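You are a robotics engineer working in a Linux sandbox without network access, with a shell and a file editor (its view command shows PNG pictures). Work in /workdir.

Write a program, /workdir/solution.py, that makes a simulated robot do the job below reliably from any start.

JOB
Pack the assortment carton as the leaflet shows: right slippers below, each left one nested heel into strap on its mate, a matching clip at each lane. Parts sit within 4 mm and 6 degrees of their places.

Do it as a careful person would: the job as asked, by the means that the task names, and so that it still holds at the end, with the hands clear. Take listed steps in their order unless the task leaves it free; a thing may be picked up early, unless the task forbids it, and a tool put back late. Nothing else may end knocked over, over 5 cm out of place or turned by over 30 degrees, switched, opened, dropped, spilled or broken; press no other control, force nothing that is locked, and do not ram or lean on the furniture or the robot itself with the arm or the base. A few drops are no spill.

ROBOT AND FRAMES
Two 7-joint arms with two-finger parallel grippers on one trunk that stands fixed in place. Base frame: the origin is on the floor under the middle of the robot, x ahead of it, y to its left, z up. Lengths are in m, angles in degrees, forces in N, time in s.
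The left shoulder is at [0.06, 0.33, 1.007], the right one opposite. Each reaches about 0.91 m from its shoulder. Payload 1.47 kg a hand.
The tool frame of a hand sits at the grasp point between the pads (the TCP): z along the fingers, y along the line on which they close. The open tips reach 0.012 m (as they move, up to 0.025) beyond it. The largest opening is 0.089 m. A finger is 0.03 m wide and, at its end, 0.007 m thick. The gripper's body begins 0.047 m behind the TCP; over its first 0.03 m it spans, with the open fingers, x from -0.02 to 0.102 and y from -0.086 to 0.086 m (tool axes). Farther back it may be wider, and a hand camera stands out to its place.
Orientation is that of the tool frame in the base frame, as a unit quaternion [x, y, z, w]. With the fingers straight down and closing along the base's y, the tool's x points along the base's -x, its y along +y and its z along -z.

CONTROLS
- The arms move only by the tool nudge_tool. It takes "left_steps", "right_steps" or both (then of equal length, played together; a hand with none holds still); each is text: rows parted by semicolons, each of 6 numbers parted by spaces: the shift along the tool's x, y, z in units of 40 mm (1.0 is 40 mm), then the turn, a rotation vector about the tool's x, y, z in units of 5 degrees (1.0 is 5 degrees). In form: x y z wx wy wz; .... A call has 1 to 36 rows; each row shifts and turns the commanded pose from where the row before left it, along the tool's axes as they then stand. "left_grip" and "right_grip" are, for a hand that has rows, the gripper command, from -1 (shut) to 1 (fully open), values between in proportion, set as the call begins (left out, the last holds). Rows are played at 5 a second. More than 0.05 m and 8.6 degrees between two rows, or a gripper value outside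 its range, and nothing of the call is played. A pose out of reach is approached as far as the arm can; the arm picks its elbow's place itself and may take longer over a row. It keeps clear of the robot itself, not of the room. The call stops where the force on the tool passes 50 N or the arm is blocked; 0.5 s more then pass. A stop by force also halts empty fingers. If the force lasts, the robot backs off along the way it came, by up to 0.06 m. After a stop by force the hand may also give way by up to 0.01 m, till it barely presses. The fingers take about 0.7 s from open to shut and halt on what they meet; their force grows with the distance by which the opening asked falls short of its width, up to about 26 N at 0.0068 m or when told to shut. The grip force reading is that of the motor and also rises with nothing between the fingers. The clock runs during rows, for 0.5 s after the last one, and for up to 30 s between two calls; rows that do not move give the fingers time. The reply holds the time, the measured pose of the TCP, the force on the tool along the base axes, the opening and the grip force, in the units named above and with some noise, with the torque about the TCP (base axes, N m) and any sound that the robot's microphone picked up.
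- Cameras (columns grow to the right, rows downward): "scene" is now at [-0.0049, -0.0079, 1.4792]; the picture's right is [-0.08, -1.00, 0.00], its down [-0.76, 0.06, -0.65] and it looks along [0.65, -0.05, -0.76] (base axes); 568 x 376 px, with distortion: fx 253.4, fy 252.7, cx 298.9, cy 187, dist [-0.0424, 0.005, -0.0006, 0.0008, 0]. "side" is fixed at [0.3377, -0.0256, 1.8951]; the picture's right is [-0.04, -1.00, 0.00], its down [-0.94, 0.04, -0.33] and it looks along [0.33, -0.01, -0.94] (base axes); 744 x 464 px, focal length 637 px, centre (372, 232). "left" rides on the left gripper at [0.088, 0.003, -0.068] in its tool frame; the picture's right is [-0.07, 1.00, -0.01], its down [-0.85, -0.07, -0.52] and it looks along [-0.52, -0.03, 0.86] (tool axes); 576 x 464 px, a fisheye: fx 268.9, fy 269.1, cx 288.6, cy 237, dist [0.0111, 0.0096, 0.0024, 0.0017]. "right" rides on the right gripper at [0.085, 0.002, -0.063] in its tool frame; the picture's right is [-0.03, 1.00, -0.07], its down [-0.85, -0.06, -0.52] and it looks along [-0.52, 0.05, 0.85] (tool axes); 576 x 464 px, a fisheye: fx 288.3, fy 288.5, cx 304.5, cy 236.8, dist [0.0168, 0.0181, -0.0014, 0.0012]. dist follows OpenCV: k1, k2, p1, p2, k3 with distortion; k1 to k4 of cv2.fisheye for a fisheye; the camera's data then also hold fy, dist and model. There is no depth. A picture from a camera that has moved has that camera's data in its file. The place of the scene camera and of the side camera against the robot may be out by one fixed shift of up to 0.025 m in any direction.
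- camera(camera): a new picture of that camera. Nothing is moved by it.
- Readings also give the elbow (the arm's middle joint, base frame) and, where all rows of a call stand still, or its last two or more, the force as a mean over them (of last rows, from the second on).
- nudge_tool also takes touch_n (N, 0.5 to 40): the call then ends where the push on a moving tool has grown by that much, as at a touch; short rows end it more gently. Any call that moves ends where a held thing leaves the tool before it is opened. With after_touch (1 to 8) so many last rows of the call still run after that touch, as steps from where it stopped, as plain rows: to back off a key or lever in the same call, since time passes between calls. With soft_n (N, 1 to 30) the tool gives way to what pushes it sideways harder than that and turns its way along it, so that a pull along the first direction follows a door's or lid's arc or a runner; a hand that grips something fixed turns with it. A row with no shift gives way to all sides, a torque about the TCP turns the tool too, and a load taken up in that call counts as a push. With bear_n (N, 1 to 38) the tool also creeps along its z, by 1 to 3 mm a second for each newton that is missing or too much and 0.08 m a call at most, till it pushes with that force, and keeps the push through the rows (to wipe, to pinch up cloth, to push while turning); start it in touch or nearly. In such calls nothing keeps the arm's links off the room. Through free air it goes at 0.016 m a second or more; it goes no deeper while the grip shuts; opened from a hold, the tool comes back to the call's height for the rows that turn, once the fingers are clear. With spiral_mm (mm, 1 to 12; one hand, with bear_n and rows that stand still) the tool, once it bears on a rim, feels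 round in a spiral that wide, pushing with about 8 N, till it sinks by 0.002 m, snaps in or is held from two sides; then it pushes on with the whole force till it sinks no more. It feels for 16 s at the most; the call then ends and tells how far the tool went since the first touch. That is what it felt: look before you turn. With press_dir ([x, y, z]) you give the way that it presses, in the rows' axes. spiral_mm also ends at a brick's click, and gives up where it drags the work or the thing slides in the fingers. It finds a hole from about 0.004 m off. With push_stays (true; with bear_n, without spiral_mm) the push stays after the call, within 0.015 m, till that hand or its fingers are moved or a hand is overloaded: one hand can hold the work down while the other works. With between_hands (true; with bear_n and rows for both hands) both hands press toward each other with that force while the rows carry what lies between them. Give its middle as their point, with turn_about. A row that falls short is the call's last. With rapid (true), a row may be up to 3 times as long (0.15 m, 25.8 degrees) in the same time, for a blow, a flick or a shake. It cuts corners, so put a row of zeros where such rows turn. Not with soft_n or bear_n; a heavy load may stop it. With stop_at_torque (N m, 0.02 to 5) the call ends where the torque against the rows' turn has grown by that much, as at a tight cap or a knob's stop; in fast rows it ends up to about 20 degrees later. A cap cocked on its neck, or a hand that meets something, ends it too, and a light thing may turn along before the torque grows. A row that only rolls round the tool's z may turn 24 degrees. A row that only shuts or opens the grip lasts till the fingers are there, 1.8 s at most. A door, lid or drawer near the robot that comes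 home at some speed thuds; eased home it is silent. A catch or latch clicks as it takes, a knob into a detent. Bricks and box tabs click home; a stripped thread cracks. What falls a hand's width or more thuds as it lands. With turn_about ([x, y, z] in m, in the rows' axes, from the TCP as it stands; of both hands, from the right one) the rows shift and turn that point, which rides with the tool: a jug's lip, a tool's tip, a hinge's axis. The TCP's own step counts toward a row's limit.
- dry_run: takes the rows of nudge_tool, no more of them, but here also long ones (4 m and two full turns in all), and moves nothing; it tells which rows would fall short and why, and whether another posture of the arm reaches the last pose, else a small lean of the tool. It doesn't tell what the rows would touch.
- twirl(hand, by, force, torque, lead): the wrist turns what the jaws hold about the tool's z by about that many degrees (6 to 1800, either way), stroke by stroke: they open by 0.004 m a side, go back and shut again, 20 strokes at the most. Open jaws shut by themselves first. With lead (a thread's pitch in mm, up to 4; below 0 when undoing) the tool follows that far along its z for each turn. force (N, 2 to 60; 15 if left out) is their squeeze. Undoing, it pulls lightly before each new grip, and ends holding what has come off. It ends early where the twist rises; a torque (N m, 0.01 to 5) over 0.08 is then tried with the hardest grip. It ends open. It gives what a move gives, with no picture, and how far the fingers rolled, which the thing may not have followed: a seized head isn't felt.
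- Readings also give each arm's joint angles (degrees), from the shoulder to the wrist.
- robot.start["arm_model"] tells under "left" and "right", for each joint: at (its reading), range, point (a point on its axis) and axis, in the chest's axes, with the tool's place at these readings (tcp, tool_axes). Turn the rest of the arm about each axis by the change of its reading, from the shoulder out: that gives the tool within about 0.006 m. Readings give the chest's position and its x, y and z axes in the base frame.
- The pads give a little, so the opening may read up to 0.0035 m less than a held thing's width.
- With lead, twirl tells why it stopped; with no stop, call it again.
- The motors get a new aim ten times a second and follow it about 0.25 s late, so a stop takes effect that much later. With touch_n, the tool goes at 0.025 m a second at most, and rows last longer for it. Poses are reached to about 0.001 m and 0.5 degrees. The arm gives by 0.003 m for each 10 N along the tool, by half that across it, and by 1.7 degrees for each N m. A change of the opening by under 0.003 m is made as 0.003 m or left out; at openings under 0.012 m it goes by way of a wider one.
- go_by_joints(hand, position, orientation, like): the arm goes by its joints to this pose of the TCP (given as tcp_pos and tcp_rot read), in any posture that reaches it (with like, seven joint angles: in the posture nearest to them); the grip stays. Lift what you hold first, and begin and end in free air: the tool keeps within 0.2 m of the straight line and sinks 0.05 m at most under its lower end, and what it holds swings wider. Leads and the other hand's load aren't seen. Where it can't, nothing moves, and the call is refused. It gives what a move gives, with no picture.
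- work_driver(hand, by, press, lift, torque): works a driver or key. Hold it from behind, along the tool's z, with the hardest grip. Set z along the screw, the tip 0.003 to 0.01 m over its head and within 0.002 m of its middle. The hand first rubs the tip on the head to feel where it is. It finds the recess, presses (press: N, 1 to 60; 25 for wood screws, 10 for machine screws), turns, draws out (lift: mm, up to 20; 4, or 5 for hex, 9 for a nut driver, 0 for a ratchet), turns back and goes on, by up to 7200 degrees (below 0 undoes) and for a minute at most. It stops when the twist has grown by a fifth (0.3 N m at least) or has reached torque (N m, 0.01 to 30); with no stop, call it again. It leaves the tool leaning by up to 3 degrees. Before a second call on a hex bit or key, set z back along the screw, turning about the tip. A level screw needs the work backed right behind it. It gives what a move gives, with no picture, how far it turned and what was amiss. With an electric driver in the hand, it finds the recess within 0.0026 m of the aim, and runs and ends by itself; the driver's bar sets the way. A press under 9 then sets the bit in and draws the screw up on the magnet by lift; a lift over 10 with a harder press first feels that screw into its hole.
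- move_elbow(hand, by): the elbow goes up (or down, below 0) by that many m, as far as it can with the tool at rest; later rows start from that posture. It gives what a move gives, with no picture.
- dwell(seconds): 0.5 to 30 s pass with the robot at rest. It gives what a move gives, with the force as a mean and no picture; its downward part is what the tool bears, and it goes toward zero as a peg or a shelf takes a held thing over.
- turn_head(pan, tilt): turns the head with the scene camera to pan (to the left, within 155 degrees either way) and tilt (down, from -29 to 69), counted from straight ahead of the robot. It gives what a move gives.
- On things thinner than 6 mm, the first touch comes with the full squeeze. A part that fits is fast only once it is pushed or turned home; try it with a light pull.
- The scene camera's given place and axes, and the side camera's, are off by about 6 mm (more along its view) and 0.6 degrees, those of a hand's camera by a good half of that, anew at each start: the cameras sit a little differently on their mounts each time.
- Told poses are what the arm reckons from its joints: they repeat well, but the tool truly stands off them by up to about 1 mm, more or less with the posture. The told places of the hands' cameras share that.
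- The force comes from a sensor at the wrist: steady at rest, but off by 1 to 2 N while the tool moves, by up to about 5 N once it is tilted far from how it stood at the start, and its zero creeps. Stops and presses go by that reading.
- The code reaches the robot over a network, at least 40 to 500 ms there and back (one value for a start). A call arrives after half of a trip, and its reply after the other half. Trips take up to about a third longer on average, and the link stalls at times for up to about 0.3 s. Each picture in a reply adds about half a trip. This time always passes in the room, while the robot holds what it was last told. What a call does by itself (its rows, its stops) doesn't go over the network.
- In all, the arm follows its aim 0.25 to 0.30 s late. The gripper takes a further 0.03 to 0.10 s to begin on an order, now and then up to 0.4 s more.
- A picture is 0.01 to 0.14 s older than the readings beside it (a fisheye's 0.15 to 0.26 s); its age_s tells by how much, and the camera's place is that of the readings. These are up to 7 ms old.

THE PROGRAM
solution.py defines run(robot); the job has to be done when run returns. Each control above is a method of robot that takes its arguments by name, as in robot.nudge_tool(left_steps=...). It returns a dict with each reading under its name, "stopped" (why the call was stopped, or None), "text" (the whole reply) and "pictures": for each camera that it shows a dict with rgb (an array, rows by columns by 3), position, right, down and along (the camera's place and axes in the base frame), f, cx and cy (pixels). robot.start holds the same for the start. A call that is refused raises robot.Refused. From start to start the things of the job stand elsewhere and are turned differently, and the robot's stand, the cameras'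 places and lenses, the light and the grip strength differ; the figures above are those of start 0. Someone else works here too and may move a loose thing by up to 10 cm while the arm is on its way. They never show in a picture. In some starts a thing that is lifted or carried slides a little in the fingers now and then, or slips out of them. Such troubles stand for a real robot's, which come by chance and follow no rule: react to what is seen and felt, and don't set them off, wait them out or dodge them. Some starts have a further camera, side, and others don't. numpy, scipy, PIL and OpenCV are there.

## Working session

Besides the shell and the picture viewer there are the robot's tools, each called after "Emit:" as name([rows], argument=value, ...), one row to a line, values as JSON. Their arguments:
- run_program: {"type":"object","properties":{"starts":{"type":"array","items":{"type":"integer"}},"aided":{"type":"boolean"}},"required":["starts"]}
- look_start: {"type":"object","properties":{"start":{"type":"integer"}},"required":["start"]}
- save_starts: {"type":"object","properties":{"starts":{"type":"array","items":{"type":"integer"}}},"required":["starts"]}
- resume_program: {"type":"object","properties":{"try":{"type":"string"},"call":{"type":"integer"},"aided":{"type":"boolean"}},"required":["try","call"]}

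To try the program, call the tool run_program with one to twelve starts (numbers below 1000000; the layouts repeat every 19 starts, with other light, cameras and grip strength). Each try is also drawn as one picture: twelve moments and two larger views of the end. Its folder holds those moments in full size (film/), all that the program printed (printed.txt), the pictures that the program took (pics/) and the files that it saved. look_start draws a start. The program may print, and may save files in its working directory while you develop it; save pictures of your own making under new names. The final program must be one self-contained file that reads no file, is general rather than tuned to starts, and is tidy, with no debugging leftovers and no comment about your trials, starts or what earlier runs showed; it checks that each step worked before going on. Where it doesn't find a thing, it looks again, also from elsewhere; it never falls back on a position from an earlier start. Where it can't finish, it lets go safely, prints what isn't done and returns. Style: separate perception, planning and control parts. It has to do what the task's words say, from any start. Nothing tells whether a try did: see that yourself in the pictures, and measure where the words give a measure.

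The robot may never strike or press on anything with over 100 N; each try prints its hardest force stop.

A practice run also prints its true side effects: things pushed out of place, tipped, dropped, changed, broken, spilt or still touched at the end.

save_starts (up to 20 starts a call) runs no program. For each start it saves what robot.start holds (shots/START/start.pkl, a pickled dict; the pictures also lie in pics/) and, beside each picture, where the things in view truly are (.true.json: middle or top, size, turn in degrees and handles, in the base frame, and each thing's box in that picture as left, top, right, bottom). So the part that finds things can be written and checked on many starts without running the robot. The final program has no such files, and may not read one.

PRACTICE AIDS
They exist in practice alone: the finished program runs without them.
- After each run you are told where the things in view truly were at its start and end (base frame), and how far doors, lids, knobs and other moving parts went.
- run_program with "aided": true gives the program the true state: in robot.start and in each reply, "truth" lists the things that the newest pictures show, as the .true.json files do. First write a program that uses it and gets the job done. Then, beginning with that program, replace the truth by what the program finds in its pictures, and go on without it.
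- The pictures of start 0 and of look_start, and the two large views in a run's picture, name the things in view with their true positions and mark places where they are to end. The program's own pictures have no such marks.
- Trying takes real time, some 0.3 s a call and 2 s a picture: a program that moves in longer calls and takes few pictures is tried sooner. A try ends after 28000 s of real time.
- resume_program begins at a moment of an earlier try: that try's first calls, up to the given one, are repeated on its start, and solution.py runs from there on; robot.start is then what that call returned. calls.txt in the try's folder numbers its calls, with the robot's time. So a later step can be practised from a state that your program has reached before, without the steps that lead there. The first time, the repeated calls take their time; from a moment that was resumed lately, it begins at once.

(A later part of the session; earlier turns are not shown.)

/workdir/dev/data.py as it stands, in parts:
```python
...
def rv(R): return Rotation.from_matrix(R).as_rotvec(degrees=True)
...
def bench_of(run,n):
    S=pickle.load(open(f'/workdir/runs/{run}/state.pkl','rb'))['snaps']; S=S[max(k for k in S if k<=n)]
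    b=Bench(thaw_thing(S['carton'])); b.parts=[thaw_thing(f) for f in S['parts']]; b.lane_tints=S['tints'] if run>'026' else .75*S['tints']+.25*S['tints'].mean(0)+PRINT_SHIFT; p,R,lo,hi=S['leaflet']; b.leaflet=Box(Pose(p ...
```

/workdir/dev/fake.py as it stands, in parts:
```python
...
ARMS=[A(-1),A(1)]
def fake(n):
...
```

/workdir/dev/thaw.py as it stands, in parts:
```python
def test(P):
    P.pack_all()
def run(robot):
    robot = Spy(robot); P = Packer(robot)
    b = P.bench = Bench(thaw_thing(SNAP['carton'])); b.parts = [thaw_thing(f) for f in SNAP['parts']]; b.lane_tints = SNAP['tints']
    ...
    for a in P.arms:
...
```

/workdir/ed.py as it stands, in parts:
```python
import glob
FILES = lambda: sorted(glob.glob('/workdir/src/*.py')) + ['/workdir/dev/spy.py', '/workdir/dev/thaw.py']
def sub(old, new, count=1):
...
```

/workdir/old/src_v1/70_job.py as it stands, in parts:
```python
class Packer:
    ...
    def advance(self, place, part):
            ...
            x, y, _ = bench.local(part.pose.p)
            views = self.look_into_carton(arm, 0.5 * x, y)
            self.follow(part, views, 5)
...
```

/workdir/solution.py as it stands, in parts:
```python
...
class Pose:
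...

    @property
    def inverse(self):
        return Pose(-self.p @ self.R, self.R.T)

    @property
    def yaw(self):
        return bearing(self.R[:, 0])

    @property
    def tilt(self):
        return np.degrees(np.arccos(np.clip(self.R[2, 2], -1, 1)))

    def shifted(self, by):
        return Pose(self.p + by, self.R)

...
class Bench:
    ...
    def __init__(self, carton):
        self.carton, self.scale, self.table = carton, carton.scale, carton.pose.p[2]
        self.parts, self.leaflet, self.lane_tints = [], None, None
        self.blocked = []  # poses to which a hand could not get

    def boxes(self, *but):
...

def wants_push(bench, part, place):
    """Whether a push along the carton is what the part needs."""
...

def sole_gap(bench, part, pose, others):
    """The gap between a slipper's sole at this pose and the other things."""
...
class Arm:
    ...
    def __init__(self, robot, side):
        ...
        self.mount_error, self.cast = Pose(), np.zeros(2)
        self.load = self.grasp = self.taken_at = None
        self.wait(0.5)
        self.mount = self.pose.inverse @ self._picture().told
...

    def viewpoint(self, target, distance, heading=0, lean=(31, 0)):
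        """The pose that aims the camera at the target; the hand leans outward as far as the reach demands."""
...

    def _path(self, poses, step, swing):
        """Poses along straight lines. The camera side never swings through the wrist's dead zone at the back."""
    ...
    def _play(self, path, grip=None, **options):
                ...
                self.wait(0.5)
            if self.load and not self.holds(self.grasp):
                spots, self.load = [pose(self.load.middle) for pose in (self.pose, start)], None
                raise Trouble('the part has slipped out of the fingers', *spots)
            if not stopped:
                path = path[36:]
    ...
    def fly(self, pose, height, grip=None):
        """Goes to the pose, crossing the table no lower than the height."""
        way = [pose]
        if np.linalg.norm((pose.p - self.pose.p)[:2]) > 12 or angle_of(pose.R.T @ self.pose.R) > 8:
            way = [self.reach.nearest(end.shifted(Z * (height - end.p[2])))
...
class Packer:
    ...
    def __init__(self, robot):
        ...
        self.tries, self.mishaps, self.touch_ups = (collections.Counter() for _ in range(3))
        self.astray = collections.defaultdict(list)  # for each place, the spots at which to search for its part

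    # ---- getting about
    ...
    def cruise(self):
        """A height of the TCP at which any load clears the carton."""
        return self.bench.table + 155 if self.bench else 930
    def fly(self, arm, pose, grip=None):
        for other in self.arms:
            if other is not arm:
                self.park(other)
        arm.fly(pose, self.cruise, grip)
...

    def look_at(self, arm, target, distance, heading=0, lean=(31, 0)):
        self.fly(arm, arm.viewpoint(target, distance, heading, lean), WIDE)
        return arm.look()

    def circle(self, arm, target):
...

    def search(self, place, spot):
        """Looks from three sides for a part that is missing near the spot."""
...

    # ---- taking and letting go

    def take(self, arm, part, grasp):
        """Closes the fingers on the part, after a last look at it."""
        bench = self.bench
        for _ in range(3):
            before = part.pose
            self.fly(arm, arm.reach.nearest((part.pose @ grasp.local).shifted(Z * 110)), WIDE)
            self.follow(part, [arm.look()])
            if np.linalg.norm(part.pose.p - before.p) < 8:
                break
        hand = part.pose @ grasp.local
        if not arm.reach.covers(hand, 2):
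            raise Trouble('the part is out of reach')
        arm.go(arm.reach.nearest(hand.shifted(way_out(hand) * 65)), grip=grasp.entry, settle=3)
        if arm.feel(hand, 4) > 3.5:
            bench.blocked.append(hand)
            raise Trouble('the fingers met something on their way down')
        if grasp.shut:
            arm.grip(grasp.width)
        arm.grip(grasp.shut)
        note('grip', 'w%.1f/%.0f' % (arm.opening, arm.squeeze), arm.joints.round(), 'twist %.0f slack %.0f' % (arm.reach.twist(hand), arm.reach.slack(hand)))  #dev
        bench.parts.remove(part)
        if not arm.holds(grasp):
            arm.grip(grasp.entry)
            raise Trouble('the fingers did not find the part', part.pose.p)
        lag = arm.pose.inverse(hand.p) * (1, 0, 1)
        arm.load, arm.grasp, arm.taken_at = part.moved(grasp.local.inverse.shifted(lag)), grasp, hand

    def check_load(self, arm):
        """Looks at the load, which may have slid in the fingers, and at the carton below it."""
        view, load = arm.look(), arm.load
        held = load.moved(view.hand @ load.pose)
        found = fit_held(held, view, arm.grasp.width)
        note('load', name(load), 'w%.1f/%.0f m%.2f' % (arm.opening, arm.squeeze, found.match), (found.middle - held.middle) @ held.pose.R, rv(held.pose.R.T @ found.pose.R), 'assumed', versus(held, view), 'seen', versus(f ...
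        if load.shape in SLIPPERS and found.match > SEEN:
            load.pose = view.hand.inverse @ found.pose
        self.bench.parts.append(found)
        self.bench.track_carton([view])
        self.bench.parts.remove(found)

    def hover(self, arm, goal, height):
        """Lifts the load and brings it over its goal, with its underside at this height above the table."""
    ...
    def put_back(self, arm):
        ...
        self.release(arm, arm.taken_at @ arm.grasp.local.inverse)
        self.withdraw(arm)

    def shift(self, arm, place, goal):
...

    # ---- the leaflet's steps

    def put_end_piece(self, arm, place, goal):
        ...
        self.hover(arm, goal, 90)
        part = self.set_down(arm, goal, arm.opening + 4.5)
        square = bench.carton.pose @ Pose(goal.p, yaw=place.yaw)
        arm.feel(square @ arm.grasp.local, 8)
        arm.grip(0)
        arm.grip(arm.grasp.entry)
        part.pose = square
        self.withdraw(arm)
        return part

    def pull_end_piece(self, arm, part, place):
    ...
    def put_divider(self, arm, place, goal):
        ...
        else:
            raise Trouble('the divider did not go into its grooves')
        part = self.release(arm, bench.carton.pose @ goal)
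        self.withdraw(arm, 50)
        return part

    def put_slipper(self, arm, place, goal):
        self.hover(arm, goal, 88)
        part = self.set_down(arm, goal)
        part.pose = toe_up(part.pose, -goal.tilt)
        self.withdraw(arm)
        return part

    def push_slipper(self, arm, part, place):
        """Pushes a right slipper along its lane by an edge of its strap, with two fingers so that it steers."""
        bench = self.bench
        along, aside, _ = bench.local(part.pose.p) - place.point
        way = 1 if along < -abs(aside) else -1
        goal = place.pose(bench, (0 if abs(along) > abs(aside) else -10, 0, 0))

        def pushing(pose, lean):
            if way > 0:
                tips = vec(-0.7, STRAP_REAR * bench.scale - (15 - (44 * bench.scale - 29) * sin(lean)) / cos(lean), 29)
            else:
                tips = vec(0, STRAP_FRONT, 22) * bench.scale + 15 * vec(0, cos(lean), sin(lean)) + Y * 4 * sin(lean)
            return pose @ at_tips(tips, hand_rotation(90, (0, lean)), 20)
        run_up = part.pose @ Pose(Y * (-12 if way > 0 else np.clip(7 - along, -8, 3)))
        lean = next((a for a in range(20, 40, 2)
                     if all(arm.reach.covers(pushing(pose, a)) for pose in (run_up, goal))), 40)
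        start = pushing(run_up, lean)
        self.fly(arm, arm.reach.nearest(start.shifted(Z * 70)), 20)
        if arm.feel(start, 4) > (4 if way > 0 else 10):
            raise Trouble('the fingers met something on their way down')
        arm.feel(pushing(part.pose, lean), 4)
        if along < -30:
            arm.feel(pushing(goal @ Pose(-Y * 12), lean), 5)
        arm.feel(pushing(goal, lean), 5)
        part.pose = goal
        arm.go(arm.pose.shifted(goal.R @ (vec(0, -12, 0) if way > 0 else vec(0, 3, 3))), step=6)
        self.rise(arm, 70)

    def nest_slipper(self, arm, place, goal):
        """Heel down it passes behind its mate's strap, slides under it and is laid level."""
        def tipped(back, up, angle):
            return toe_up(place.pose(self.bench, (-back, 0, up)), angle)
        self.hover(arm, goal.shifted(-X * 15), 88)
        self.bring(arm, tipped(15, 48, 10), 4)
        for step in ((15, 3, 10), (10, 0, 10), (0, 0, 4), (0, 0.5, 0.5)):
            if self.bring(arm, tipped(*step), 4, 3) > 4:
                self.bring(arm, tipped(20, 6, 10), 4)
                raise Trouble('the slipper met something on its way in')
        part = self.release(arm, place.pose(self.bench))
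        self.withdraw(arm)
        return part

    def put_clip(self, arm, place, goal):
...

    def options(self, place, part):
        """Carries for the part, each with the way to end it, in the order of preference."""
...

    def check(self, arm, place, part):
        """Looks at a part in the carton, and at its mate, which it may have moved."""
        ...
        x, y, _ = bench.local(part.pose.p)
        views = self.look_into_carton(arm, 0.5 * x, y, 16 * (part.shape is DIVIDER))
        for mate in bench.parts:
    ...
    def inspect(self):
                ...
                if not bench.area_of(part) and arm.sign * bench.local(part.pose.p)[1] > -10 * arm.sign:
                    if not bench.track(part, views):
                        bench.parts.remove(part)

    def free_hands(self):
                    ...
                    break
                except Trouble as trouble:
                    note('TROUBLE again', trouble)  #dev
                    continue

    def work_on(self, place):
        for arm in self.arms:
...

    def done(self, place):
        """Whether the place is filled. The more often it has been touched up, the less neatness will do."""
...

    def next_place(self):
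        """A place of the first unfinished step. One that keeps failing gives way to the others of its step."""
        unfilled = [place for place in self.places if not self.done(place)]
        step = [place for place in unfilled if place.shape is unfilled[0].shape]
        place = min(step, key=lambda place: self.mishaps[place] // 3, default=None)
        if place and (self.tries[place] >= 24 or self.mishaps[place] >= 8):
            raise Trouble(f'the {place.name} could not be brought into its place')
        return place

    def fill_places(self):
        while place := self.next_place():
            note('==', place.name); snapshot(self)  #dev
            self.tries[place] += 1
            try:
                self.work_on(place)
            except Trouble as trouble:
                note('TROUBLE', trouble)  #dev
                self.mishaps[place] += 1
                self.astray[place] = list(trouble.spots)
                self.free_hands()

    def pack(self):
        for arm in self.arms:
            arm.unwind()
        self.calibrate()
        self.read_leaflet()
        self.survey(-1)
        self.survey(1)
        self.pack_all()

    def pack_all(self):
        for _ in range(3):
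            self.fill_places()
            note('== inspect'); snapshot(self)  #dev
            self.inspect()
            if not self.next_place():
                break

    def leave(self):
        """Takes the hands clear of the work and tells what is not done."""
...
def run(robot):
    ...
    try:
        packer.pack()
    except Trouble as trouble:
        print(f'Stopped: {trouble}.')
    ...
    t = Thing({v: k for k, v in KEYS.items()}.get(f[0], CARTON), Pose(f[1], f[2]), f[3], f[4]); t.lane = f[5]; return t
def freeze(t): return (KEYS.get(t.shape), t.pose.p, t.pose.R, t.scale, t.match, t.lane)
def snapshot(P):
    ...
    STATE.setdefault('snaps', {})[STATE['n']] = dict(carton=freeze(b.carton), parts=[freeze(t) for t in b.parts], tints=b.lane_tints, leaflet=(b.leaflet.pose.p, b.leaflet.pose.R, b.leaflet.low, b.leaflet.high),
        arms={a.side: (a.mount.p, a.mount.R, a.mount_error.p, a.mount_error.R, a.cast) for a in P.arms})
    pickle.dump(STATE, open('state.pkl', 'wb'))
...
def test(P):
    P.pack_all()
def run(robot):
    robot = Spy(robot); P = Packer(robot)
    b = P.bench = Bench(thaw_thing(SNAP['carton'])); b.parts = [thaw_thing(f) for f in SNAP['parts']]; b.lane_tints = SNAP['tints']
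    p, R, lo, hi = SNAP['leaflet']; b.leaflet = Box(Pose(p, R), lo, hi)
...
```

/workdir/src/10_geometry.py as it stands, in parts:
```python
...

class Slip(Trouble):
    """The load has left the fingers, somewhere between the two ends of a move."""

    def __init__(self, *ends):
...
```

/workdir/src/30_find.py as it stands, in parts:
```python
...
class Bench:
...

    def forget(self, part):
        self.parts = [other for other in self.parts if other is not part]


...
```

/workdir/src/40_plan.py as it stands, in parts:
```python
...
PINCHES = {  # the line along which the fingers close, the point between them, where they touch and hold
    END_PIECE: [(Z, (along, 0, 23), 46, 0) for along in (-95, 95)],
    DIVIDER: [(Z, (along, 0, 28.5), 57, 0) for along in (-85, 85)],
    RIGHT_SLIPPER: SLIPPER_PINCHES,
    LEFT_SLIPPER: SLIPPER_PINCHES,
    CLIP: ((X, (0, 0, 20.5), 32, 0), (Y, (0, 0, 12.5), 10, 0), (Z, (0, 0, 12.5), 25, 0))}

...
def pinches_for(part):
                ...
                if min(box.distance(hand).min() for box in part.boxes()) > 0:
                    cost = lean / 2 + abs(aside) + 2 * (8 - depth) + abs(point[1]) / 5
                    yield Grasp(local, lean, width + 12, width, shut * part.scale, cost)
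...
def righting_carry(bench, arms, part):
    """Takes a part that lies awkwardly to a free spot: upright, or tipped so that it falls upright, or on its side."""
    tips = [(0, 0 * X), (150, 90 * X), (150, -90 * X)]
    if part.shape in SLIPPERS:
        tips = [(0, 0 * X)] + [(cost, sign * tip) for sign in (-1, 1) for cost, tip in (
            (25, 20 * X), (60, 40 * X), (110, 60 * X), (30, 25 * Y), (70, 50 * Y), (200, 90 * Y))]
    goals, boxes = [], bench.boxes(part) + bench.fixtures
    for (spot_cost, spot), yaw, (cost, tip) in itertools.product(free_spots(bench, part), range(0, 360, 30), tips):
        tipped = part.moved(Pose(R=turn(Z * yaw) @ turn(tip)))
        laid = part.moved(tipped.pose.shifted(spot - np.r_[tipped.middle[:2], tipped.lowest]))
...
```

```bash
cd /workdir && python - <<'E'
import sys; sys.path.insert(0,'/workdir')
from ed import *
between("\n\nclass Slip(Trouble):",None,"")
sub('''        self.parts, self.leaflet, self.lane_tints = [], None, None
''','''        self.parts, self.leaflet, self.lane_tints = [], None, None
        self.missing = []  # parts that have to be found anew, each where it was last known to be
''')
sub('''    def forget(self, part):
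        self.parts = [other for other in self.parts if other is not part]
''','''    def mislay(self, part):
        if part in self.parts:
            self.parts.remove(part)
            self.missing.append(part)
''')
# ---- arm
sub('''        self.load = self.grasp = self.taken_at = None
''','''        self.load = self.held = self.grasp = self.taken_at = None  # `held` is the load's pose in the hand's frame
''')
between("    def viewpoint(","    def _path",'''    @property
    def wound_up(self):
        return abs(self.joints[2]) > 50 or abs(self.joints[4]) > 80 or self.joints[5] < 0

    def viewpoint(self, target, distance, heading, lean):
        """The pose that aims the camera at the target; the hand leans out or in as far as the reach demands."""
        for extra in sorted(range(-39, 40, 3), key=abs):
            R = hand_rotation(heading, vec(*lean) + extra * self.reach.outward(target)[:2])
            pose = Pose(target - R @ self.mount((0, -0.1 * distance, distance)), R)
            if self.reach.slack(pose) > 15 and not self.reach.cramped(pose):
                break
        return self.reach.nearest(pose)

''')
between("            if self.load and not self.holds(self.grasp):\n                spots","            if not stopped:",'''            if self.load:
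                self.load.pose = (self.pose if slid or self.holds(self.grasp) else start) @ self.held
                if not self.holds(self.grasp):
                    self.load = None
                    raise Trouble('the part has slipped out of the fingers')
''')
sub('''        """Goes to the pose, crossing the table no lower than the height."""
        way = [pose]
''','''        """Goes to the pose, crossing the table no lower than the height, or higher if the load hangs far down."""
        way = [pose]
        if self.load:
            droop = max(step.p[2] - self.load.moved(step @ self.held).lowest
                        for step in [self.pose] + self._path((pose,), 100, 10))
            height += max(0, droop - 65)
''')
# ---- job
sub('''        self.astray = collections.defaultdict(list)  # for each place, the spots at which to search for its part
''','''        self.due = []  # the places of the steps that have been begun
''')
sub('''"""A height of the TCP at which any load clears the carton."""''','''"""A height of the TCP at which an upright load clears the carton."""''')
sub("            if other is not arm:\n","            if other is not arm and not other.load:\n")
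sub('''    def look_at(self, arm, target, distance, heading=0, lean=(31, 0)):
        self.fly(arm, arm.viewpoint(target, distance, heading, lean), WIDE)
        return arm.look()
''','''    def look_at(self, arm, target, distance, heading, lean):
        """Looks from the distance, or from farther off if the hand needs the room."""
        for farther in range(0, 150, 15):
            pose = arm.viewpoint(target, distance + farther, heading, lean)
            if not (self.bench and self.bench.leaflet) or clearance(self.bench, pose, WIDE) > 25:
                break
        self.fly(arm, pose, WIDE)
        return arm.look()

    def look_round(self, target, distance, sides, slant):
        """Views of the target from these bearings, each slanting off the vertical."""
        arm, views = self.nearest_arm(target), []
        azimuth = arm.reach.azimuth(target)
        for side in sorted(wrap(vec(*sides) - azimuth)):
            heading = azimuth + np.clip(side, -90, 90)
            lean = 31 * toward(heading) - slant * toward(azimuth + side)
            views.append(self.look_at(arm, target, distance, heading, lean[:2]))
        return views
''')
between("    def search(self, place, spot):","    # ---- taking and letting go",'''    def search(self, guess, bearing_offset):
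        """Looks for a missing part round the guessed place, and then closely at whatever resembles it."""
        bench = self.bench
        guess = guess.moved(guess.pose.shifted(Z * min(0, bench.table + 66 - guess.middle[2])))
        views = self.look_round(np.r_[guess.middle[:2], bench.table + 20], 290, vec(0, 120, 240) + bearing_offset, 20)
        for likely in distinct(bench.candidates(guess, views), 3, 50, 180):
            closer = self.look_round(likely.middle, 150 + 0.4 * guess.shape.size.max(),
                                     likely.pose.yaw + vec(0, 180, -90 * np.sign(likely.pose.yaw)), 30)
            if any(bench.confirm(thing, closer) for thing in distinct(bench.candidates(likely, closer), 3)):
                return True
        return False

    def recover(self, part, attempt):
        """Searches for a missing part where it was last known to be, and from there on over the whole table."""
        grid = [part.moved(Pose(self.bench.carton.at(x, y, 0))) for x in (-95, 95) for y in range(-475, 476, 190)]
        grid.sort(key=lambda guess: np.linalg.norm(guess.middle - part.middle))
        return any(self.search(guess, 40 * attempt) for guess in [part] + grid)

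    def look_into_carton(self, arm, x, y, aside=0):
        views = [self.look_at(arm, self.bench.carton.at(x, y, 40), distance, self.bench.carton.pose.yaw, lean)
                 for distance, lean in ((220, (11, aside * arm.sign)), (235, (37, -aside * arm.sign)))]
        self.bench.track_carton(views, 3)
        return views

    def follow(self, part, views, radius=3):
        if not self.bench.track(part, views, radius):
            raise Trouble('the part is not where it should be')

''')
between("    def take(self, arm, part, grasp):","    # ---- the leaflet's steps",'''    def take(self, arm, part, grasp):
        """Closes the fingers on the part, after a last look at it."""
        def before_part(by):
            hand = part.pose @ grasp.local
            return arm.reach.nearest(hand.shifted(way_out(hand) * by))
        for _ in range(3):
            expected = part.pose.p
            self.fly(arm, before_part(110), WIDE)
            self.follow(part, [arm.look()])
            if np.linalg.norm(part.pose.p - expected) < 8:
                break
        hand = part.pose @ grasp.local
        if arm.reach.slack(hand) < 2:
            raise Trouble('the part is out of reach')
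        arm.go(before_part(65), grip=grasp.entry, settle=3)
        if arm.feel(hand, 4) > 3.5:
            self.bench.blocked.append(hand)
            raise Trouble('the fingers met something on their way down')
        if grasp.shut:
            arm.grip(grasp.width)
        arm.grip(grasp.shut)
        note('grip', 'w%.1f/%.0f' % (arm.opening, arm.squeeze), arm.joints.round(), 'twist %.0f slack %.0f' % (arm.reach.twist(hand), arm.reach.slack(hand)))  #dev
        if not arm.holds(grasp):
            self.bench.blocked.append(hand)
            arm.grip(grasp.entry)
            raise Trouble('the fingers did not find the part')
        lag = arm.pose.inverse(hand.p) * (1, 0, 1)
        arm.load, arm.held, arm.grasp, arm.taken_at = part, grasp.local.inverse.shifted(lag), grasp, hand

    def check_load(self, arm):
        """Looks at the carton below the load and, if the load is a slipper, at how it has sagged or slid."""
        view, load = arm.look(), arm.load
        load.pose = view.hand @ arm.held
        note('load', name(load), 'w%.1f/%.0f' % (arm.opening, arm.squeeze), 'assumed', versus(load, view), 'own t%.0f' % load.pose.tilt)  #dev
        if load.shape in SLIPPERS:
            found = fit_held(load, view, arm.grasp.width)
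            note(' seen m%.2f' % found.match, (found.middle - load.middle) @ load.pose.R, rv(load.pose.R.T @ found.pose.R), versus(found, view), 'own t%.0f' % found.pose.tilt)  #dev
            if found.match > SEEN:
                load.pose, arm.held = found.pose, view.hand.inverse @ found.pose
        self.bench.track_carton([view])

    def hover(self, arm, goal, height):
        """Lifts the load and brings it over its goal, with its origin at this height above the table."""
        self.rise(arm, 70, step=12)
        hand = self.bench.carton.pose @ goal.shifted(Z * (height - goal.p[2])) @ arm.held.inverse
        self.fly(arm, arm.reach.nearest(hand))
        self.check_load(arm)

    def bring(self, arm, pose, force, step=4):
        """Feels the load's way to the pose. Returns how far it stayed short."""
        return arm.feel(arm.reach.eased(pose @ arm.held.inverse), force, step)

    def release(self, arm, pose, opening=None):
        """Lets go of the load, which should then rest at the pose."""
        arm.load.pose, arm.load = pose, None
        if arm.grasp.shut:
            arm.grip(arm.grasp.width - 3)
        arm.grip(opening or arm.grasp.entry)

    def withdraw(self, arm, by=65):
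        """Takes the open fingers up and off a part, along their pads."""
        arm.go(arm.reach.nearest(arm.pose.shifted(way_out(arm.pose) * by)), step=12)

    def lower(self, arm, pose):
        """Lowers the load until it is at the pose or rests on something not far above it."""
        self.bring(arm, pose.shifted(Z * (arm.load.pose.p[2] - pose.p[2] - 8)), 4)
        if self.bring(arm, pose, 4) > (10 if arm.load.shape in SLIPPERS else 35):
            raise Trouble('the part met something on its way down')

    def put_back(self, arm):
        """Returns the load to where it was taken."""
        self.fly(arm, arm.reach.nearest(arm.taken_at.shifted(Z * 75)))
        arm.feel(arm.taken_at, 5)
        self.release(arm, arm.taken_at @ arm.grasp.local.inverse)
        self.withdraw(arm)

    def shift(self, arm, place, goal):
        """Slides the load a little way over what it rests on, or presses it home."""
        pose, soft = self.bench.carton.pose @ goal, arm.load.shape in SLIPPERS
        self.bring(arm, pose.shifted(Z * (2 if soft else 0)), 6 if soft else 25, 3)
        self.bring(arm, pose.shifted(Z * (1 if soft else -6)), 4 if soft else 35, 2)
        self.release(arm, pose)
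        self.withdraw(arm)

    def lay_aside(self, arm, place, goal):
        """Lays the load on the table. As it may topple there, it has to be found anew."""
        part, pose = arm.load, self.bench.carton.pose @ goal
        self.hover(arm, goal, goal.p[2] + 60)
        self.bring(arm, pose, 3)
        self.release(arm, pose)
        self.withdraw(arm)
        self.bench.mislay(part)

    def unnest(self, arm, place, goal):
        """Draws a left slipper out from under its mate's strap and lays it aside."""
        self.bring(arm, arm.load.pose @ Pose((0, 14, 2)), 4)
        self.lay_aside(arm, place, goal)

    def hand_over(self, arm, goal, onward):
        """Holds the load out, and lets go of it once the other hand has it."""
        self.hover(arm, goal, goal.p[2])
        self.take(onward.arm, arm.load, onward.grasp)
        onward.arm.taken_at = self.bench.carton.pose @ onward.goal @ onward.grasp.local
        self.release(arm, arm.load.pose)
        self.withdraw(arm)
        self.park(arm)

''')
sub('''        part = self.set_down(arm, goal, arm.opening + 4.5)
        square = bench.carton.pose @ Pose(goal.p, yaw=place.yaw)
''','''        self.lower(arm, bench.carton.pose @ goal)
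        square = bench.carton.pose @ Pose(goal.p, yaw=place.yaw)
        self.release(arm, square, arm.opening + 4.5)
''')
sub('''        part.pose = square
        self.withdraw(arm)
        return part
''','''        self.withdraw(arm)
''')
sub('''            raise Trouble('the divider did not go into its grooves')
        part = self.release(arm, bench.carton.pose @ goal)
        self.withdraw(arm, 50)
        return part
''','''            raise Trouble('the divider did not go into its grooves')
        self.bring(arm, pose.shifted(-Z * 4), 15, 2)
        self.release(arm, bench.carton.pose @ goal)
        self.withdraw(arm, 50)
''')
sub('''        part = self.set_down(arm, goal)
        part.pose = toe_up(part.pose, -goal.tilt)
        self.withdraw(arm)
        return part
''','''        self.lower(arm, self.bench.carton.pose @ goal)
        self.release(arm, self.bench.carton.pose @ toe_up(goal, -goal.tilt))
        self.withdraw(arm)
''')
between("    def push_slipper(","    def nest_slipper",'''    def push_slipper(self, arm, part, place):
        """Pushes a right slipper along its lane by its strap's rear edge, steering it with two fingers by sight."""
        bench, edge = self.bench, vec(-0.7, STRAP_REAR * self.bench.scale, 29)

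        def pushing(lean):
            behind = (15 - (44 * bench.scale - edge[2]) * sin(lean)) / cos(lean)
            return at_tips(edge - Y * behind, hand_rotation(90, (0, lean)), 14)
        run_up = part.pose @ Pose(-Y * 12)
        contact = next((pushing(lean) for lean in range(20, 40, 2)
                        if all(arm.reach.covers(pose @ pushing(lean)) for pose in (run_up, place.pose(bench)))),
                       pushing(40))
        self.fly(arm, arm.reach.nearest((run_up @ contact).shifted(Z * 70)), 14)
        if arm.feel(run_up @ contact, 4) > 4:
            raise Trouble('the fingers met something on their way down')
        arm.feel(part.pose @ contact, 4)
        drift = Pose()
        for back in (32, 14, 4):
            if (place.point - bench.local(part.pose.p))[0] > back + 4:
                aim = part.pose = place.pose(bench, (-back, 0, 0))
                arm.feel(aim @ drift.inverse @ contact, 5)
                if bench.track(part, [arm.look()]):
                    drift = drift @ aim.inverse @ part.pose
                    drift = Pose(np.clip(drift.p, -2.5, 2.5) * (1, 1, 0), yaw=np.clip(drift.yaw, -6, 6))
                    note(' drift', (aim.inverse @ part.pose).p[:2], '%.1f' % (aim.inverse @ part.pose).yaw, drift.p[:2], '%.1f' % drift.yaw)  #dev
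        part.pose = place.pose(bench)
        arm.feel(part.pose @ drift.inverse @ contact, 5)
        arm.go(arm.pose.shifted(-12 * part.pose.R[:, 1]), step=6)
        self.rise(arm, 70)

    def pull_slipper(self, arm, part, place):
        """Pulls a right slipper back by its strap's front edge, so that it can be pushed anew."""
        bench = self.bench
        contact = at_tips(vec(0, STRAP_FRONT, 22) * bench.scale + (0, 15, 7.5), hand_rotation(90, (0, 30)), 20)
        room = 35 * bench.scale - 29.5 - (bench.local(part.pose.p) - place.point)[0]
        start = arm.reach.eased(part.pose @ Pose(Y * min(3, room)) @ contact)
        self.fly(arm, arm.reach.nearest((start @ Pose(-Z * 32)).shifted(Z * 40)), 20)
        arm.feel(start @ Pose(-Z * 32), 4)
        if arm.feel(start, 4) > 10:
            raise Trouble('the fingers met something on their way down')
        part.pose = place.pose(bench, (-48, 0, 0))
        arm.feel(place.pose(bench, (-50, 0, 0), -3) @ contact, 5)
        self.rise(arm, 70)

''')
sub('''        part = self.release(arm, place.pose(self.bench))
        self.withdraw(arm)
        return part
''','''        self.release(arm, place.pose(self.bench), arm.grasp.width + 5)
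        arm.grip(arm.grasp.width - 2)
        arm.grip(arm.grasp.entry)
        self.withdraw(arm)
''')
sub('''"""Heel down it passes behind its mate's strap, slides under it and is laid level."""''','''"""Heel down it passes behind its mate's strap and slides under it. Once it lies, a light pinch centres it."""''')
sub('''        part = self.release(arm, bench.carton.pose @ goal)
        self.withdraw(arm, 50)
        return part
''','''        self.release(arm, bench.carton.pose @ goal)
        self.withdraw(arm, 50)
''')
between("def wants_push(","def sole_gap",'''def wants_pull(bench, part, place):
    """Whether a right slipper is too far along its lane for a push to steer it into its place."""
    along, aside, _ = bench.local(part.pose.p) - place.point
    only_short = along < 0 and abs(aside) < 1.5 and place.error(bench, part)[1] < 3
    return part.shape is RIGHT_SLIPPER and in_line(bench, part, place) and along > -25 and not only_short


def wants_push(bench, part, place):
    """Whether a push along the carton is what the part needs."""
    steerable = abs(bench.local(part.pose.p) - place.point)[1] < 6.5 and place.error(bench, part)[1] < 8.5
    return in_line(bench, part, place) and (part.shape is END_PIECE or part.shape is RIGHT_SLIPPER and steerable)


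''')
between("    def options(self, place, part):","    def check(self, arm",'''    def cover_of(self, place):
        """The left slipper that lies over a right slipper's place, or None."""
        upper = [other for other in self.places if other.shape is LEFT_SLIPPER and other.lane == place.lane]
        covered = place.shape is RIGHT_SLIPPER and upper[0].filled(self.bench, ROUGHLY)
        return self.part_for(upper[0]) if covered else None

    def options(self, place, part):
        """Carries for the part, each with the way to end it, in the order of preference."""
        bench, arms = self.bench, self.arms
        put = {END_PIECE: self.put_end_piece, DIVIDER: self.put_divider, RIGHT_SLIPPER: self.put_slipper,
               LEFT_SLIPPER: self.nest_slipper, CLIP: self.put_clip}[part.shape]
        if not place.takes(part):
            yield righting_carry(bench, arms, part), self.unnest
            return
        if place.holds(bench, part, ROUGHLY) or part.shape is RIGHT_SLIPPER and in_line(bench, part, place):
            grasps = grasps_for(part, pitches=(13, 9, 5, 0))
            yield best_carry(bench, arms, part, grasps, seats(bench, part, place), 0, limit=90), self.shift
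        yield direct_carry(bench, arms, part, place), put
        if part.shape in SLIPPERS:
            yield staging_carry(bench, arms, part, place), self.put_slipper
            if bench.area_of(part) and part.pose.tilt < 5:
                yield dragging_carry(bench, self.nearest_arm(part.pose.p), part), self.shift
        elif part.shape.lit:
            yield handover_carry(bench, arms, part, place), put
        yield righting_carry(bench, arms, part), self.lay_aside

    def carry(self, place, part):
        """Carries the part to its place or a stage toward it. Returns the arm that had it last."""
        bench = self.bench
        carry, put = next((option for option in self.options(place, part) if option[0]), (None, None))
        if not carry:
            bench.blocked.clear()
            raise Trouble('no hand can take the part')
        note('carry', carry.arm.side, put.__name__, 'HANDOVER' * bool(carry.onward), 'lean %.0f' % carry.grasp.lean, 'w%.0f gcost %.0f cost %.0f' % (carry.grasp.width, carry.grasp.cost, carry.cost), carry.goal.p.round(), round(carry.goal.yaw), 't%.0f' % carry.goal.tilt)  #dev
        self.take(carry.arm, part, carry.grasp)
        if carry.onward:
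            self.hand_over(carry.arm, carry.goal, carry.onward)
            carry = carry.onward
        try:
            put(carry.arm, place, carry.goal)
        finally:
            if carry.arm.load:
                bench.blocked.append(bench.carton.pose @ carry.goal @ carry.grasp.local)
        return carry.arm

    def advance(self, place, part):
        """Does the next thing that brings the part to its place, and looks at the outcome."""
        bench = self.bench
        arm = self.nearest_arm(place.pose(bench).p)
        self.touch_ups[place] += place.holds(bench, part, ROUGHLY)
        if wants_pull(bench, part, place):
            self.pull_slipper(arm, part, place)
        elif not wants_push(bench, part, place):
            arm = self.carry(place, part)
        elif part.shape is END_PIECE:
            (self.push_end_piece if place.point[0] > 0 else self.pull_end_piece)(arm, part, place)
        else:
            self.push_slipper(arm, part, place)
        if part in bench.parts and not bench.area_of(part):
            self.check(arm, place, part)

''')
sub("views = self.look_into_carton(arm, 0.5 * x, y, 16 * (part.shape is DIVIDER))","views = self.look_into_carton(arm, 0.5 * x, y)")
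sub('''                    if not bench.track(part, views):
                        bench.parts.remove(part)
''','''                    if part.shape.lit: note('present', name(part), '%.2f' % match_of(part, views, bench.boxes(part)))  #dev
                    unmoved = part.shape.lit and match_of(part, views, bench.boxes(part)) > 0.25
                    if not unmoved and not bench.track(part, views):
                        bench.mislay(part)
''')
between("    def work_on(self, place):","    def done(self",'''    def look_for(self, place):
        """Searches for a part that has gone missing. If none has, but the place has no part, takes stock anew."""
        bench, attempt = self.bench, self.mishaps[place]
        if bench.missing:
            self.mishaps[place] += 3 * (not self.recover(bench.missing.pop(), attempt))
            return
        for area in (-1, 1):
            self.survey(area, self.tries[place])
        if not self.part_for(place):
            bench.missing.append(Thing(place.shape, place.pose(bench), bench.scale, lane=place.lane))

    def work_on(self, place):
        """Takes one step toward filling the place. After a mishap, the part has to be found anew."""
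        for arm in self.arms:
            with contextlib.suppress(Trouble):
                if arm.wound_up:
                    self.park(arm)
                    arm.unwind()
        part = None if self.bench.missing else self.cover_of(place) or self.part_for(place)
        self.tries[place] += 1
        try:
            if part:
                self.advance(place, part)
            else:
                self.look_for(place)
        except Trouble:
            note('TROUBLE', __import__('sys').exc_info()[1])  #dev
            self.mishaps[place] += 1
            self.free_hands()
            self.bench.mislay(part)

''')
between("    def next_place(self):","    def leave(self):",'''    def next_place(self):
        """A place of the first unfinished step. One that keeps failing gives way to the others of its step."""
        unfilled = [place for place in self.due if not self.done(place)]
        step = [place for place in unfilled if place.shape is unfilled[0].shape]
        place = min(step, key=lambda place: self.mishaps[place] // 5, default=None)
        if place and (self.tries[place] >= 36 or self.mishaps[place] >= 9):
            raise Trouble(f'the {place.name} could not be brought into its place')
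        return place

    def do_step(self, shape):
        """Fills the places for one kind of part. After a mishap, and after the last step, all is looked over."""
        self.due += [place for place in self.places if place.shape is shape]
        for _ in range(3):
            mishaps = self.mishaps.total()
            while place := self.next_place():
                note('==', place.name); snapshot(self)  #dev
                self.work_on(place)
            if shape is CLIP or self.mishaps.total() > mishaps:
                note('== inspect'); snapshot(self)  #dev
                self.inspect()
            if not self.next_place():
                break

    def prepare(self):
        for arm in self.arms:
            arm.unwind()
        self.calibrate()
        self.read_leaflet()
        self.survey(-1)
        self.survey(1)

    def pack(self):
        for shape in dict.fromkeys(place.shape for place in self.places):
            self.do_step(shape)

''')
sub('''        packer.pack()
''','''        packer.prepare()
        packer.pack()
''')
sub("mishaps = self.mishaps.total()","mishaps = sum(self.mishaps.values())")
sub("self.mishaps.total() > mishaps","sum(self.mishaps.values()) > mishaps")
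sub('''                except Trouble as trouble:
                    note('TROUBLE again', trouble)  #dev''','''                except Trouble:
                    note('TROUBLE again', __import__('sys').exc_info()[1])  #dev''')
sub("    P.pack_all()","    P.pack()")
sub("b.lane_tints = SNAP['tints']","b.lane_tints = SNAP['tints']; thaw_more(b, SNAP)")
sub("        arms={a.side:","        missing=[freeze(t) for t in b.missing], spots=list(b.spots), fixtures=[(x.pose.p, x.pose.R, x.low, x.high) for x in b.fixtures],\n        arms={a.side:")
sub("def freeze(t):","""def thaw_more(b, S):
    if 'spots' in S: b.missing = [thaw_thing(f) for f in S['missing']]; b.spots = S['spots']; b.fixtures = [Box(Pose(p, R), lo, hi) for p, R, lo, hi in S['fixtures']]
def freeze(t):""")
E
sed -i "s/b.leaflet=Box(Pose(p,R),lo,hi); return b/b.leaflet=Box(Pose(p,R),lo,hi); thaw_more(b,S); return b/" dev/data.py
cat > dev/sab.py <<'E'
# drops loads on purpose, to practise the recovery
RNG = None; CHANCE = {END_PIECE: .5, DIVIDER: .35, RIGHT_SLIPPER: .35, LEFT_SLIPPER: .35, CLIP: .4}
_hover, _go = Packer.hover, Arm.go
def hover(self, arm, goal, height):
    global RNG
    RNG = RNG or np.random.default_rng(int(abs(self.bench.carton.pose.p[1]) * 1e4) + STATE['n']); part = arm.load
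    key = (name(part), sum(p.filled(self.bench, ROUGHLY) for p in self.places)); done = STATE.setdefault('dropped', set())
    arm.doom = RNG.random() if key not in done and RNG.random() < CHANCE.get(part.shape, 0) else None
    if arm.doom is not None: done.add(key)
    try: _hover(self, arm, goal, height)
    finally: arm.doom = None
def go(self, *poses, step=35, swing=7, settle=0, grip=None):
    if getattr(self, 'doom', None) is not None and self.load and (step != 12 or self.doom < .2):
        path = self._path(poses, step, swing); path += path[-1:] * settle
        k = int(len(path) * (self.doom / .2 if step == 12 else (self.doom - .2) / .8)) + 1; self.doom = None
        self._play(path[:k]); note('SABOTAGE', name(self.load), self.load.middle.round())
        self._play((path[k:] + path[-1:] * 3)[:3], min(WIDE, self.grasp.width + 20))
    _go(self, *poses, step=step, swing=swing, settle=settle, grip=grip)
Packer.hover, Arm.go = hover, go
E
./build dev; python -m pyflakes solution.py 2>&1 | head; grep -n "set_down\|\.load\.pose\|astray" src/*.py | cut -c1-150
```

```text
2135 solution.py
python3.13: No module named pyflakes
src/60_arm.py:88:                self.load.pose = (self.pose if slid or self.holds(self.grasp) else start) @ self.held
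src/70_job.py:187:        arm.load.pose, arm.load = pose, None
src/70_job.py:198:        self.bring(arm, pose.shifted(Z * (arm.load.pose.p[2] - pose.p[2] - 8)), 4)
src/70_job.py:228:        self.bring(arm, arm.load.pose @ Pose((0, 14, 2)), 4)
src/70_job.py:236:        self.release(arm, arm.load.pose)
```

```bash
cd /workdir && cat > dev/t9.py <<'E'
import sys; sys.path.insert(0,'/workdir/dev')
from fake import *
rng=np.random.default_rng(int(sys.argv[1])); PL=packing_list()
def state(n,k):
    b=fake(n); done=[]
    for part in b.parts:
        if part.shape is not DIVIDER: b.spots += [np.r_[p[:2], b.table] for p in part.spine[10::20]]
        elif part.lowest>b.table+2: b.fixtures.append(part.box((-85,-13.5,-5),(85,13.5,15)))
    for i,place in enumerate(PL):
        part=min([p for p in b.parts if place.takes(p) and p not in done],key=lambda p:place.error(b,p)[0]); done.append(part)
        if i==k: return b,part,place
        part.pose=place.pose(b)
def lay(b,part,tip,inside):
    for _ in range(2000):
        t=part.moved(Pose(R=turn(Z*(rng.uniform(0,360)))@tip)); spot=b.carton.at(rng.uniform(-150,110),rng.uniform(-100,100) if inside else rng.choice([-1,1])*rng.uniform(170,420),FLOOR*inside)
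        t=part.moved(t.pose.shifted(spot-np.r_[t.middle[:2],t.lowest]))
        if min(x.distance(t.pose(np.concatenate([dotted(closed(s[np.random.permutation(len(s))[:30]]),4)[0] for s in t.shape.solids]))).min() for x in b.boxes(part)+b.fixtures)>2: part.pose=t.pose; return True
CASES=dict(piece=(0,turn(90*X),0),pieceIn=(0,turn(90*X),1),div=(2,turn(90*X),0),side=(6,turn(90*Y),0),down=(6,turn(18*X)@turn(180*Y),0),clip=(14,turn(90*X),0),clipup=(14,turn(180*X),0),clipend=(14,turn(90*Y),0))
for nm in sys.argv[2:]:
    k,tip,inside=CASES[nm]; out=[]; t0=time.time()
    for i in range(10):
        b,part,place=state(int(rng.integers(3,19)),k)
        if not lay(b,part,tip,inside): continue
        P=Packer.__new__(Packer); P.bench,P.arms,P.places=b,ARMS,PL
        c,put=next((o for o in P.options(place,part) if o[0]),(None,None))
        out.append('%s%s w%d l%d t%d c%d'%(put.__name__[:5],'H%d'%wrap(c.goal.yaw,180) if c.onward else '',c.grasp.width,c.grasp.lean,c.goal.tilt,c.cost) if c else 'NONE %s y%d'%(b.local(part.middle)[:2].round(),part.pose.yaw))
    print(nm,'%.0fs'%((time.time()-t0)/10),*out,sep=' | ')
E
export OMP_NUM_THREADS=1; python dev/t9.py 1 piece pieceIn div clipend & python dev/t9.py 1 side down clip clipup; wait
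```

```text
side | 4s | lay_a w41 l0 t50 c94 | lay_a w42 l0 t50 c90 | lay_a w43 l0 t50 c88 | lay_a w43 l0 t50 c98 | lay_a w41 l0 t50 c98 | lay_a w43 l0 t50 c90 | lay_a w41 l0 t50 c104 | lay_a w17 l0 t50 c101 | lay_a w42 l15 t50 c97 | lay_a w41 l0 t50 c99
down | 4s | lay_a w55 l57 t40 c121 | lay_a w62 l42 t59 c153 | lay_a w58 l42 t59 c197 | lay_a w55 l42 t59 c241 | NONE [-125. -355.] y-76 | lay_a w54 l42 t59 c286 | NONE [ -62. -203.] y91 | lay_a w56 l42 t59 c154 | NONE [-133.  212.] y91 | lay_a w59 l42 t59 c163
clip | 1s | lay_a w32 l0 t90 c120 | lay_a w32 l59 t0 c57 | lay_a w32 l59 t0 c57 | lay_a w31 l59 t0 c61 | lay_a w31 l0 t90 c120 | lay_a w32 l0 t90 c120 | lay_a w32 l0 t90 c120 | lay_a w26 l0 t90 c121 | lay_a w31 l0 t90 c123 | lay_a w33 l30 t0 c58
clipup | 1s | NONE [  67. -183.] y13 | NONE [ 90. 336.] y-67 | NONE [ -36. -328.] y159 | NONE [ -97. -258.] y-116 | NONE [-118.  411.] y153 | NONE [-57. 406.] y-60 | NONE [-99. 289.] y-7 | NONE [ -85. -195.] y-138 | NONE [ -50. -417.] y-129 | NONE [  62. -287.] y107
piece | 8s | NONE [  91. -193.] y1 | put_eH-45 w45 l0 t45 c137 | put_eH0 w45 l0 t45 c24 | put_eH0 w45 l14 t45 c43 | NONE [ 104. -191.] y-1 | NONE [  47. -215.] y169 | NONE [ 91. 286.] y-177 | put_eH-30 w45 l0 t45 c250 | put_eH45 w47 l14 t45 c53 | put_eH45 w45 l14 t45 c65
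pieceIn | 6s | put_eH45 w46 l0 t45 c43 | put_eH0 w47 l0 t45 c24 | put_eH-15 w48 l14 t45 c56 | put_eH45 w44 l0 t45 c42 | put_eH0 w46 l0 t45 c25 | put_eH0 w48 l0 t45 c23 | put_eH45 w47 l0 t45 c31 | put_eH45 w47 l0 t45 c34 | put_eH45 w45 l0 t45 c100 | put_eH-30 w45 l0 t45 c149
div | 2s | put_dH-45 w58 l0 t45 c36 | put_dH-45 w57 l0 t45 c26 | lay_a w56 l0 t90 c331 | lay_a w56 l0 t90 c337 | lay_a w57 l0 t90 c227 | put_dH-45 w56 l0 t45 c29 | put_dH-45 w57 l0 t45 c171 | put_dH-45 w58 l0 t45 c145 | put_dH-45 w56 l0 t45 c28 | put_dH-45 w59 l0 t45 c158
clipend | 2s | lay_a w9 l29 t0 c227 | lay_a w24 l29 t90 c177 | lay_a w9 l30 t0 c46 | lay_a w24 l30 t90 c284 | put_c w9 l50 t0 c66 | lay_a w26 l30 t90 c176 | put_c w9 l50 t0 c69 | NONE [  25. -407.] y-87 | lay_a w24 l29 t90 c174 | put_c w10 l50 t0 c202
```

```bash
cd /workdir && python - <<'E'
import sys; sys.path.insert(0,'/workdir')
from ed import *
sub("for along in (-95, 95)],","for along in (0, -45, 45, -95, 95, -125, 125)],")
sub("for along in (-85, 85)],","for along in (0, -45, 45, -85, 85, -110, 110)],")
sub("CLIP: ((X, (0, 0, 20.5), 32, 0), (Y,","CLIP: ((X, (0, 0, 20.5), 32, 0), (X, (0, 0, 6), 32, 0), (Y,")
sub("cost = lean / 2 + abs(aside) + 2 * (8 - depth) + abs(point[1]) / 5","cost = lean / 2 + abs(aside) + 2 * (8 - depth) + np.hypot(*point[:2]) / 5")
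sub('''    tips = [(0, 0 * X), (150, 90 * X), (150, -90 * X)]
    if part.shape in SLIPPERS:
        tips = [(0, 0 * X)] + [(cost, sign * tip) for sign in (-1, 1) for cost, tip in (
            (25, 20 * X), (60, 40 * X), (110, 60 * X), (30, 25 * Y), (70, 50 * Y), (200, 90 * Y))]
''','''    tips = [(150, 90 * X)]
    if part.shape in SLIPPERS:
        tips = [(25, 20 * X), (60, 40 * X), (110, 60 * X), (30, 25 * Y), (70, 50 * Y), (200, 90 * Y)]
    tips = [(0, np.eye(3)), (300, part.pose.R)] + [(cost, turn(sign * tip)) for cost, tip in tips for sign in (-1, 1)]
''')
sub("tipped = part.moved(Pose(R=turn(Z * yaw) @ turn(tip)))","tipped = part.moved(Pose(R=turn(Z * yaw) @ tip))")
sub('''"""Takes a part that lies awkwardly to a free spot: upright, or tipped so that it falls upright, or on its side."""''','''"""Takes a part that lies awkwardly to a free spot, and leaves it as nearly upright as the grasp allows."""''')
E
./build dev dev/sab.py
```

```text
2154 solution.py
```

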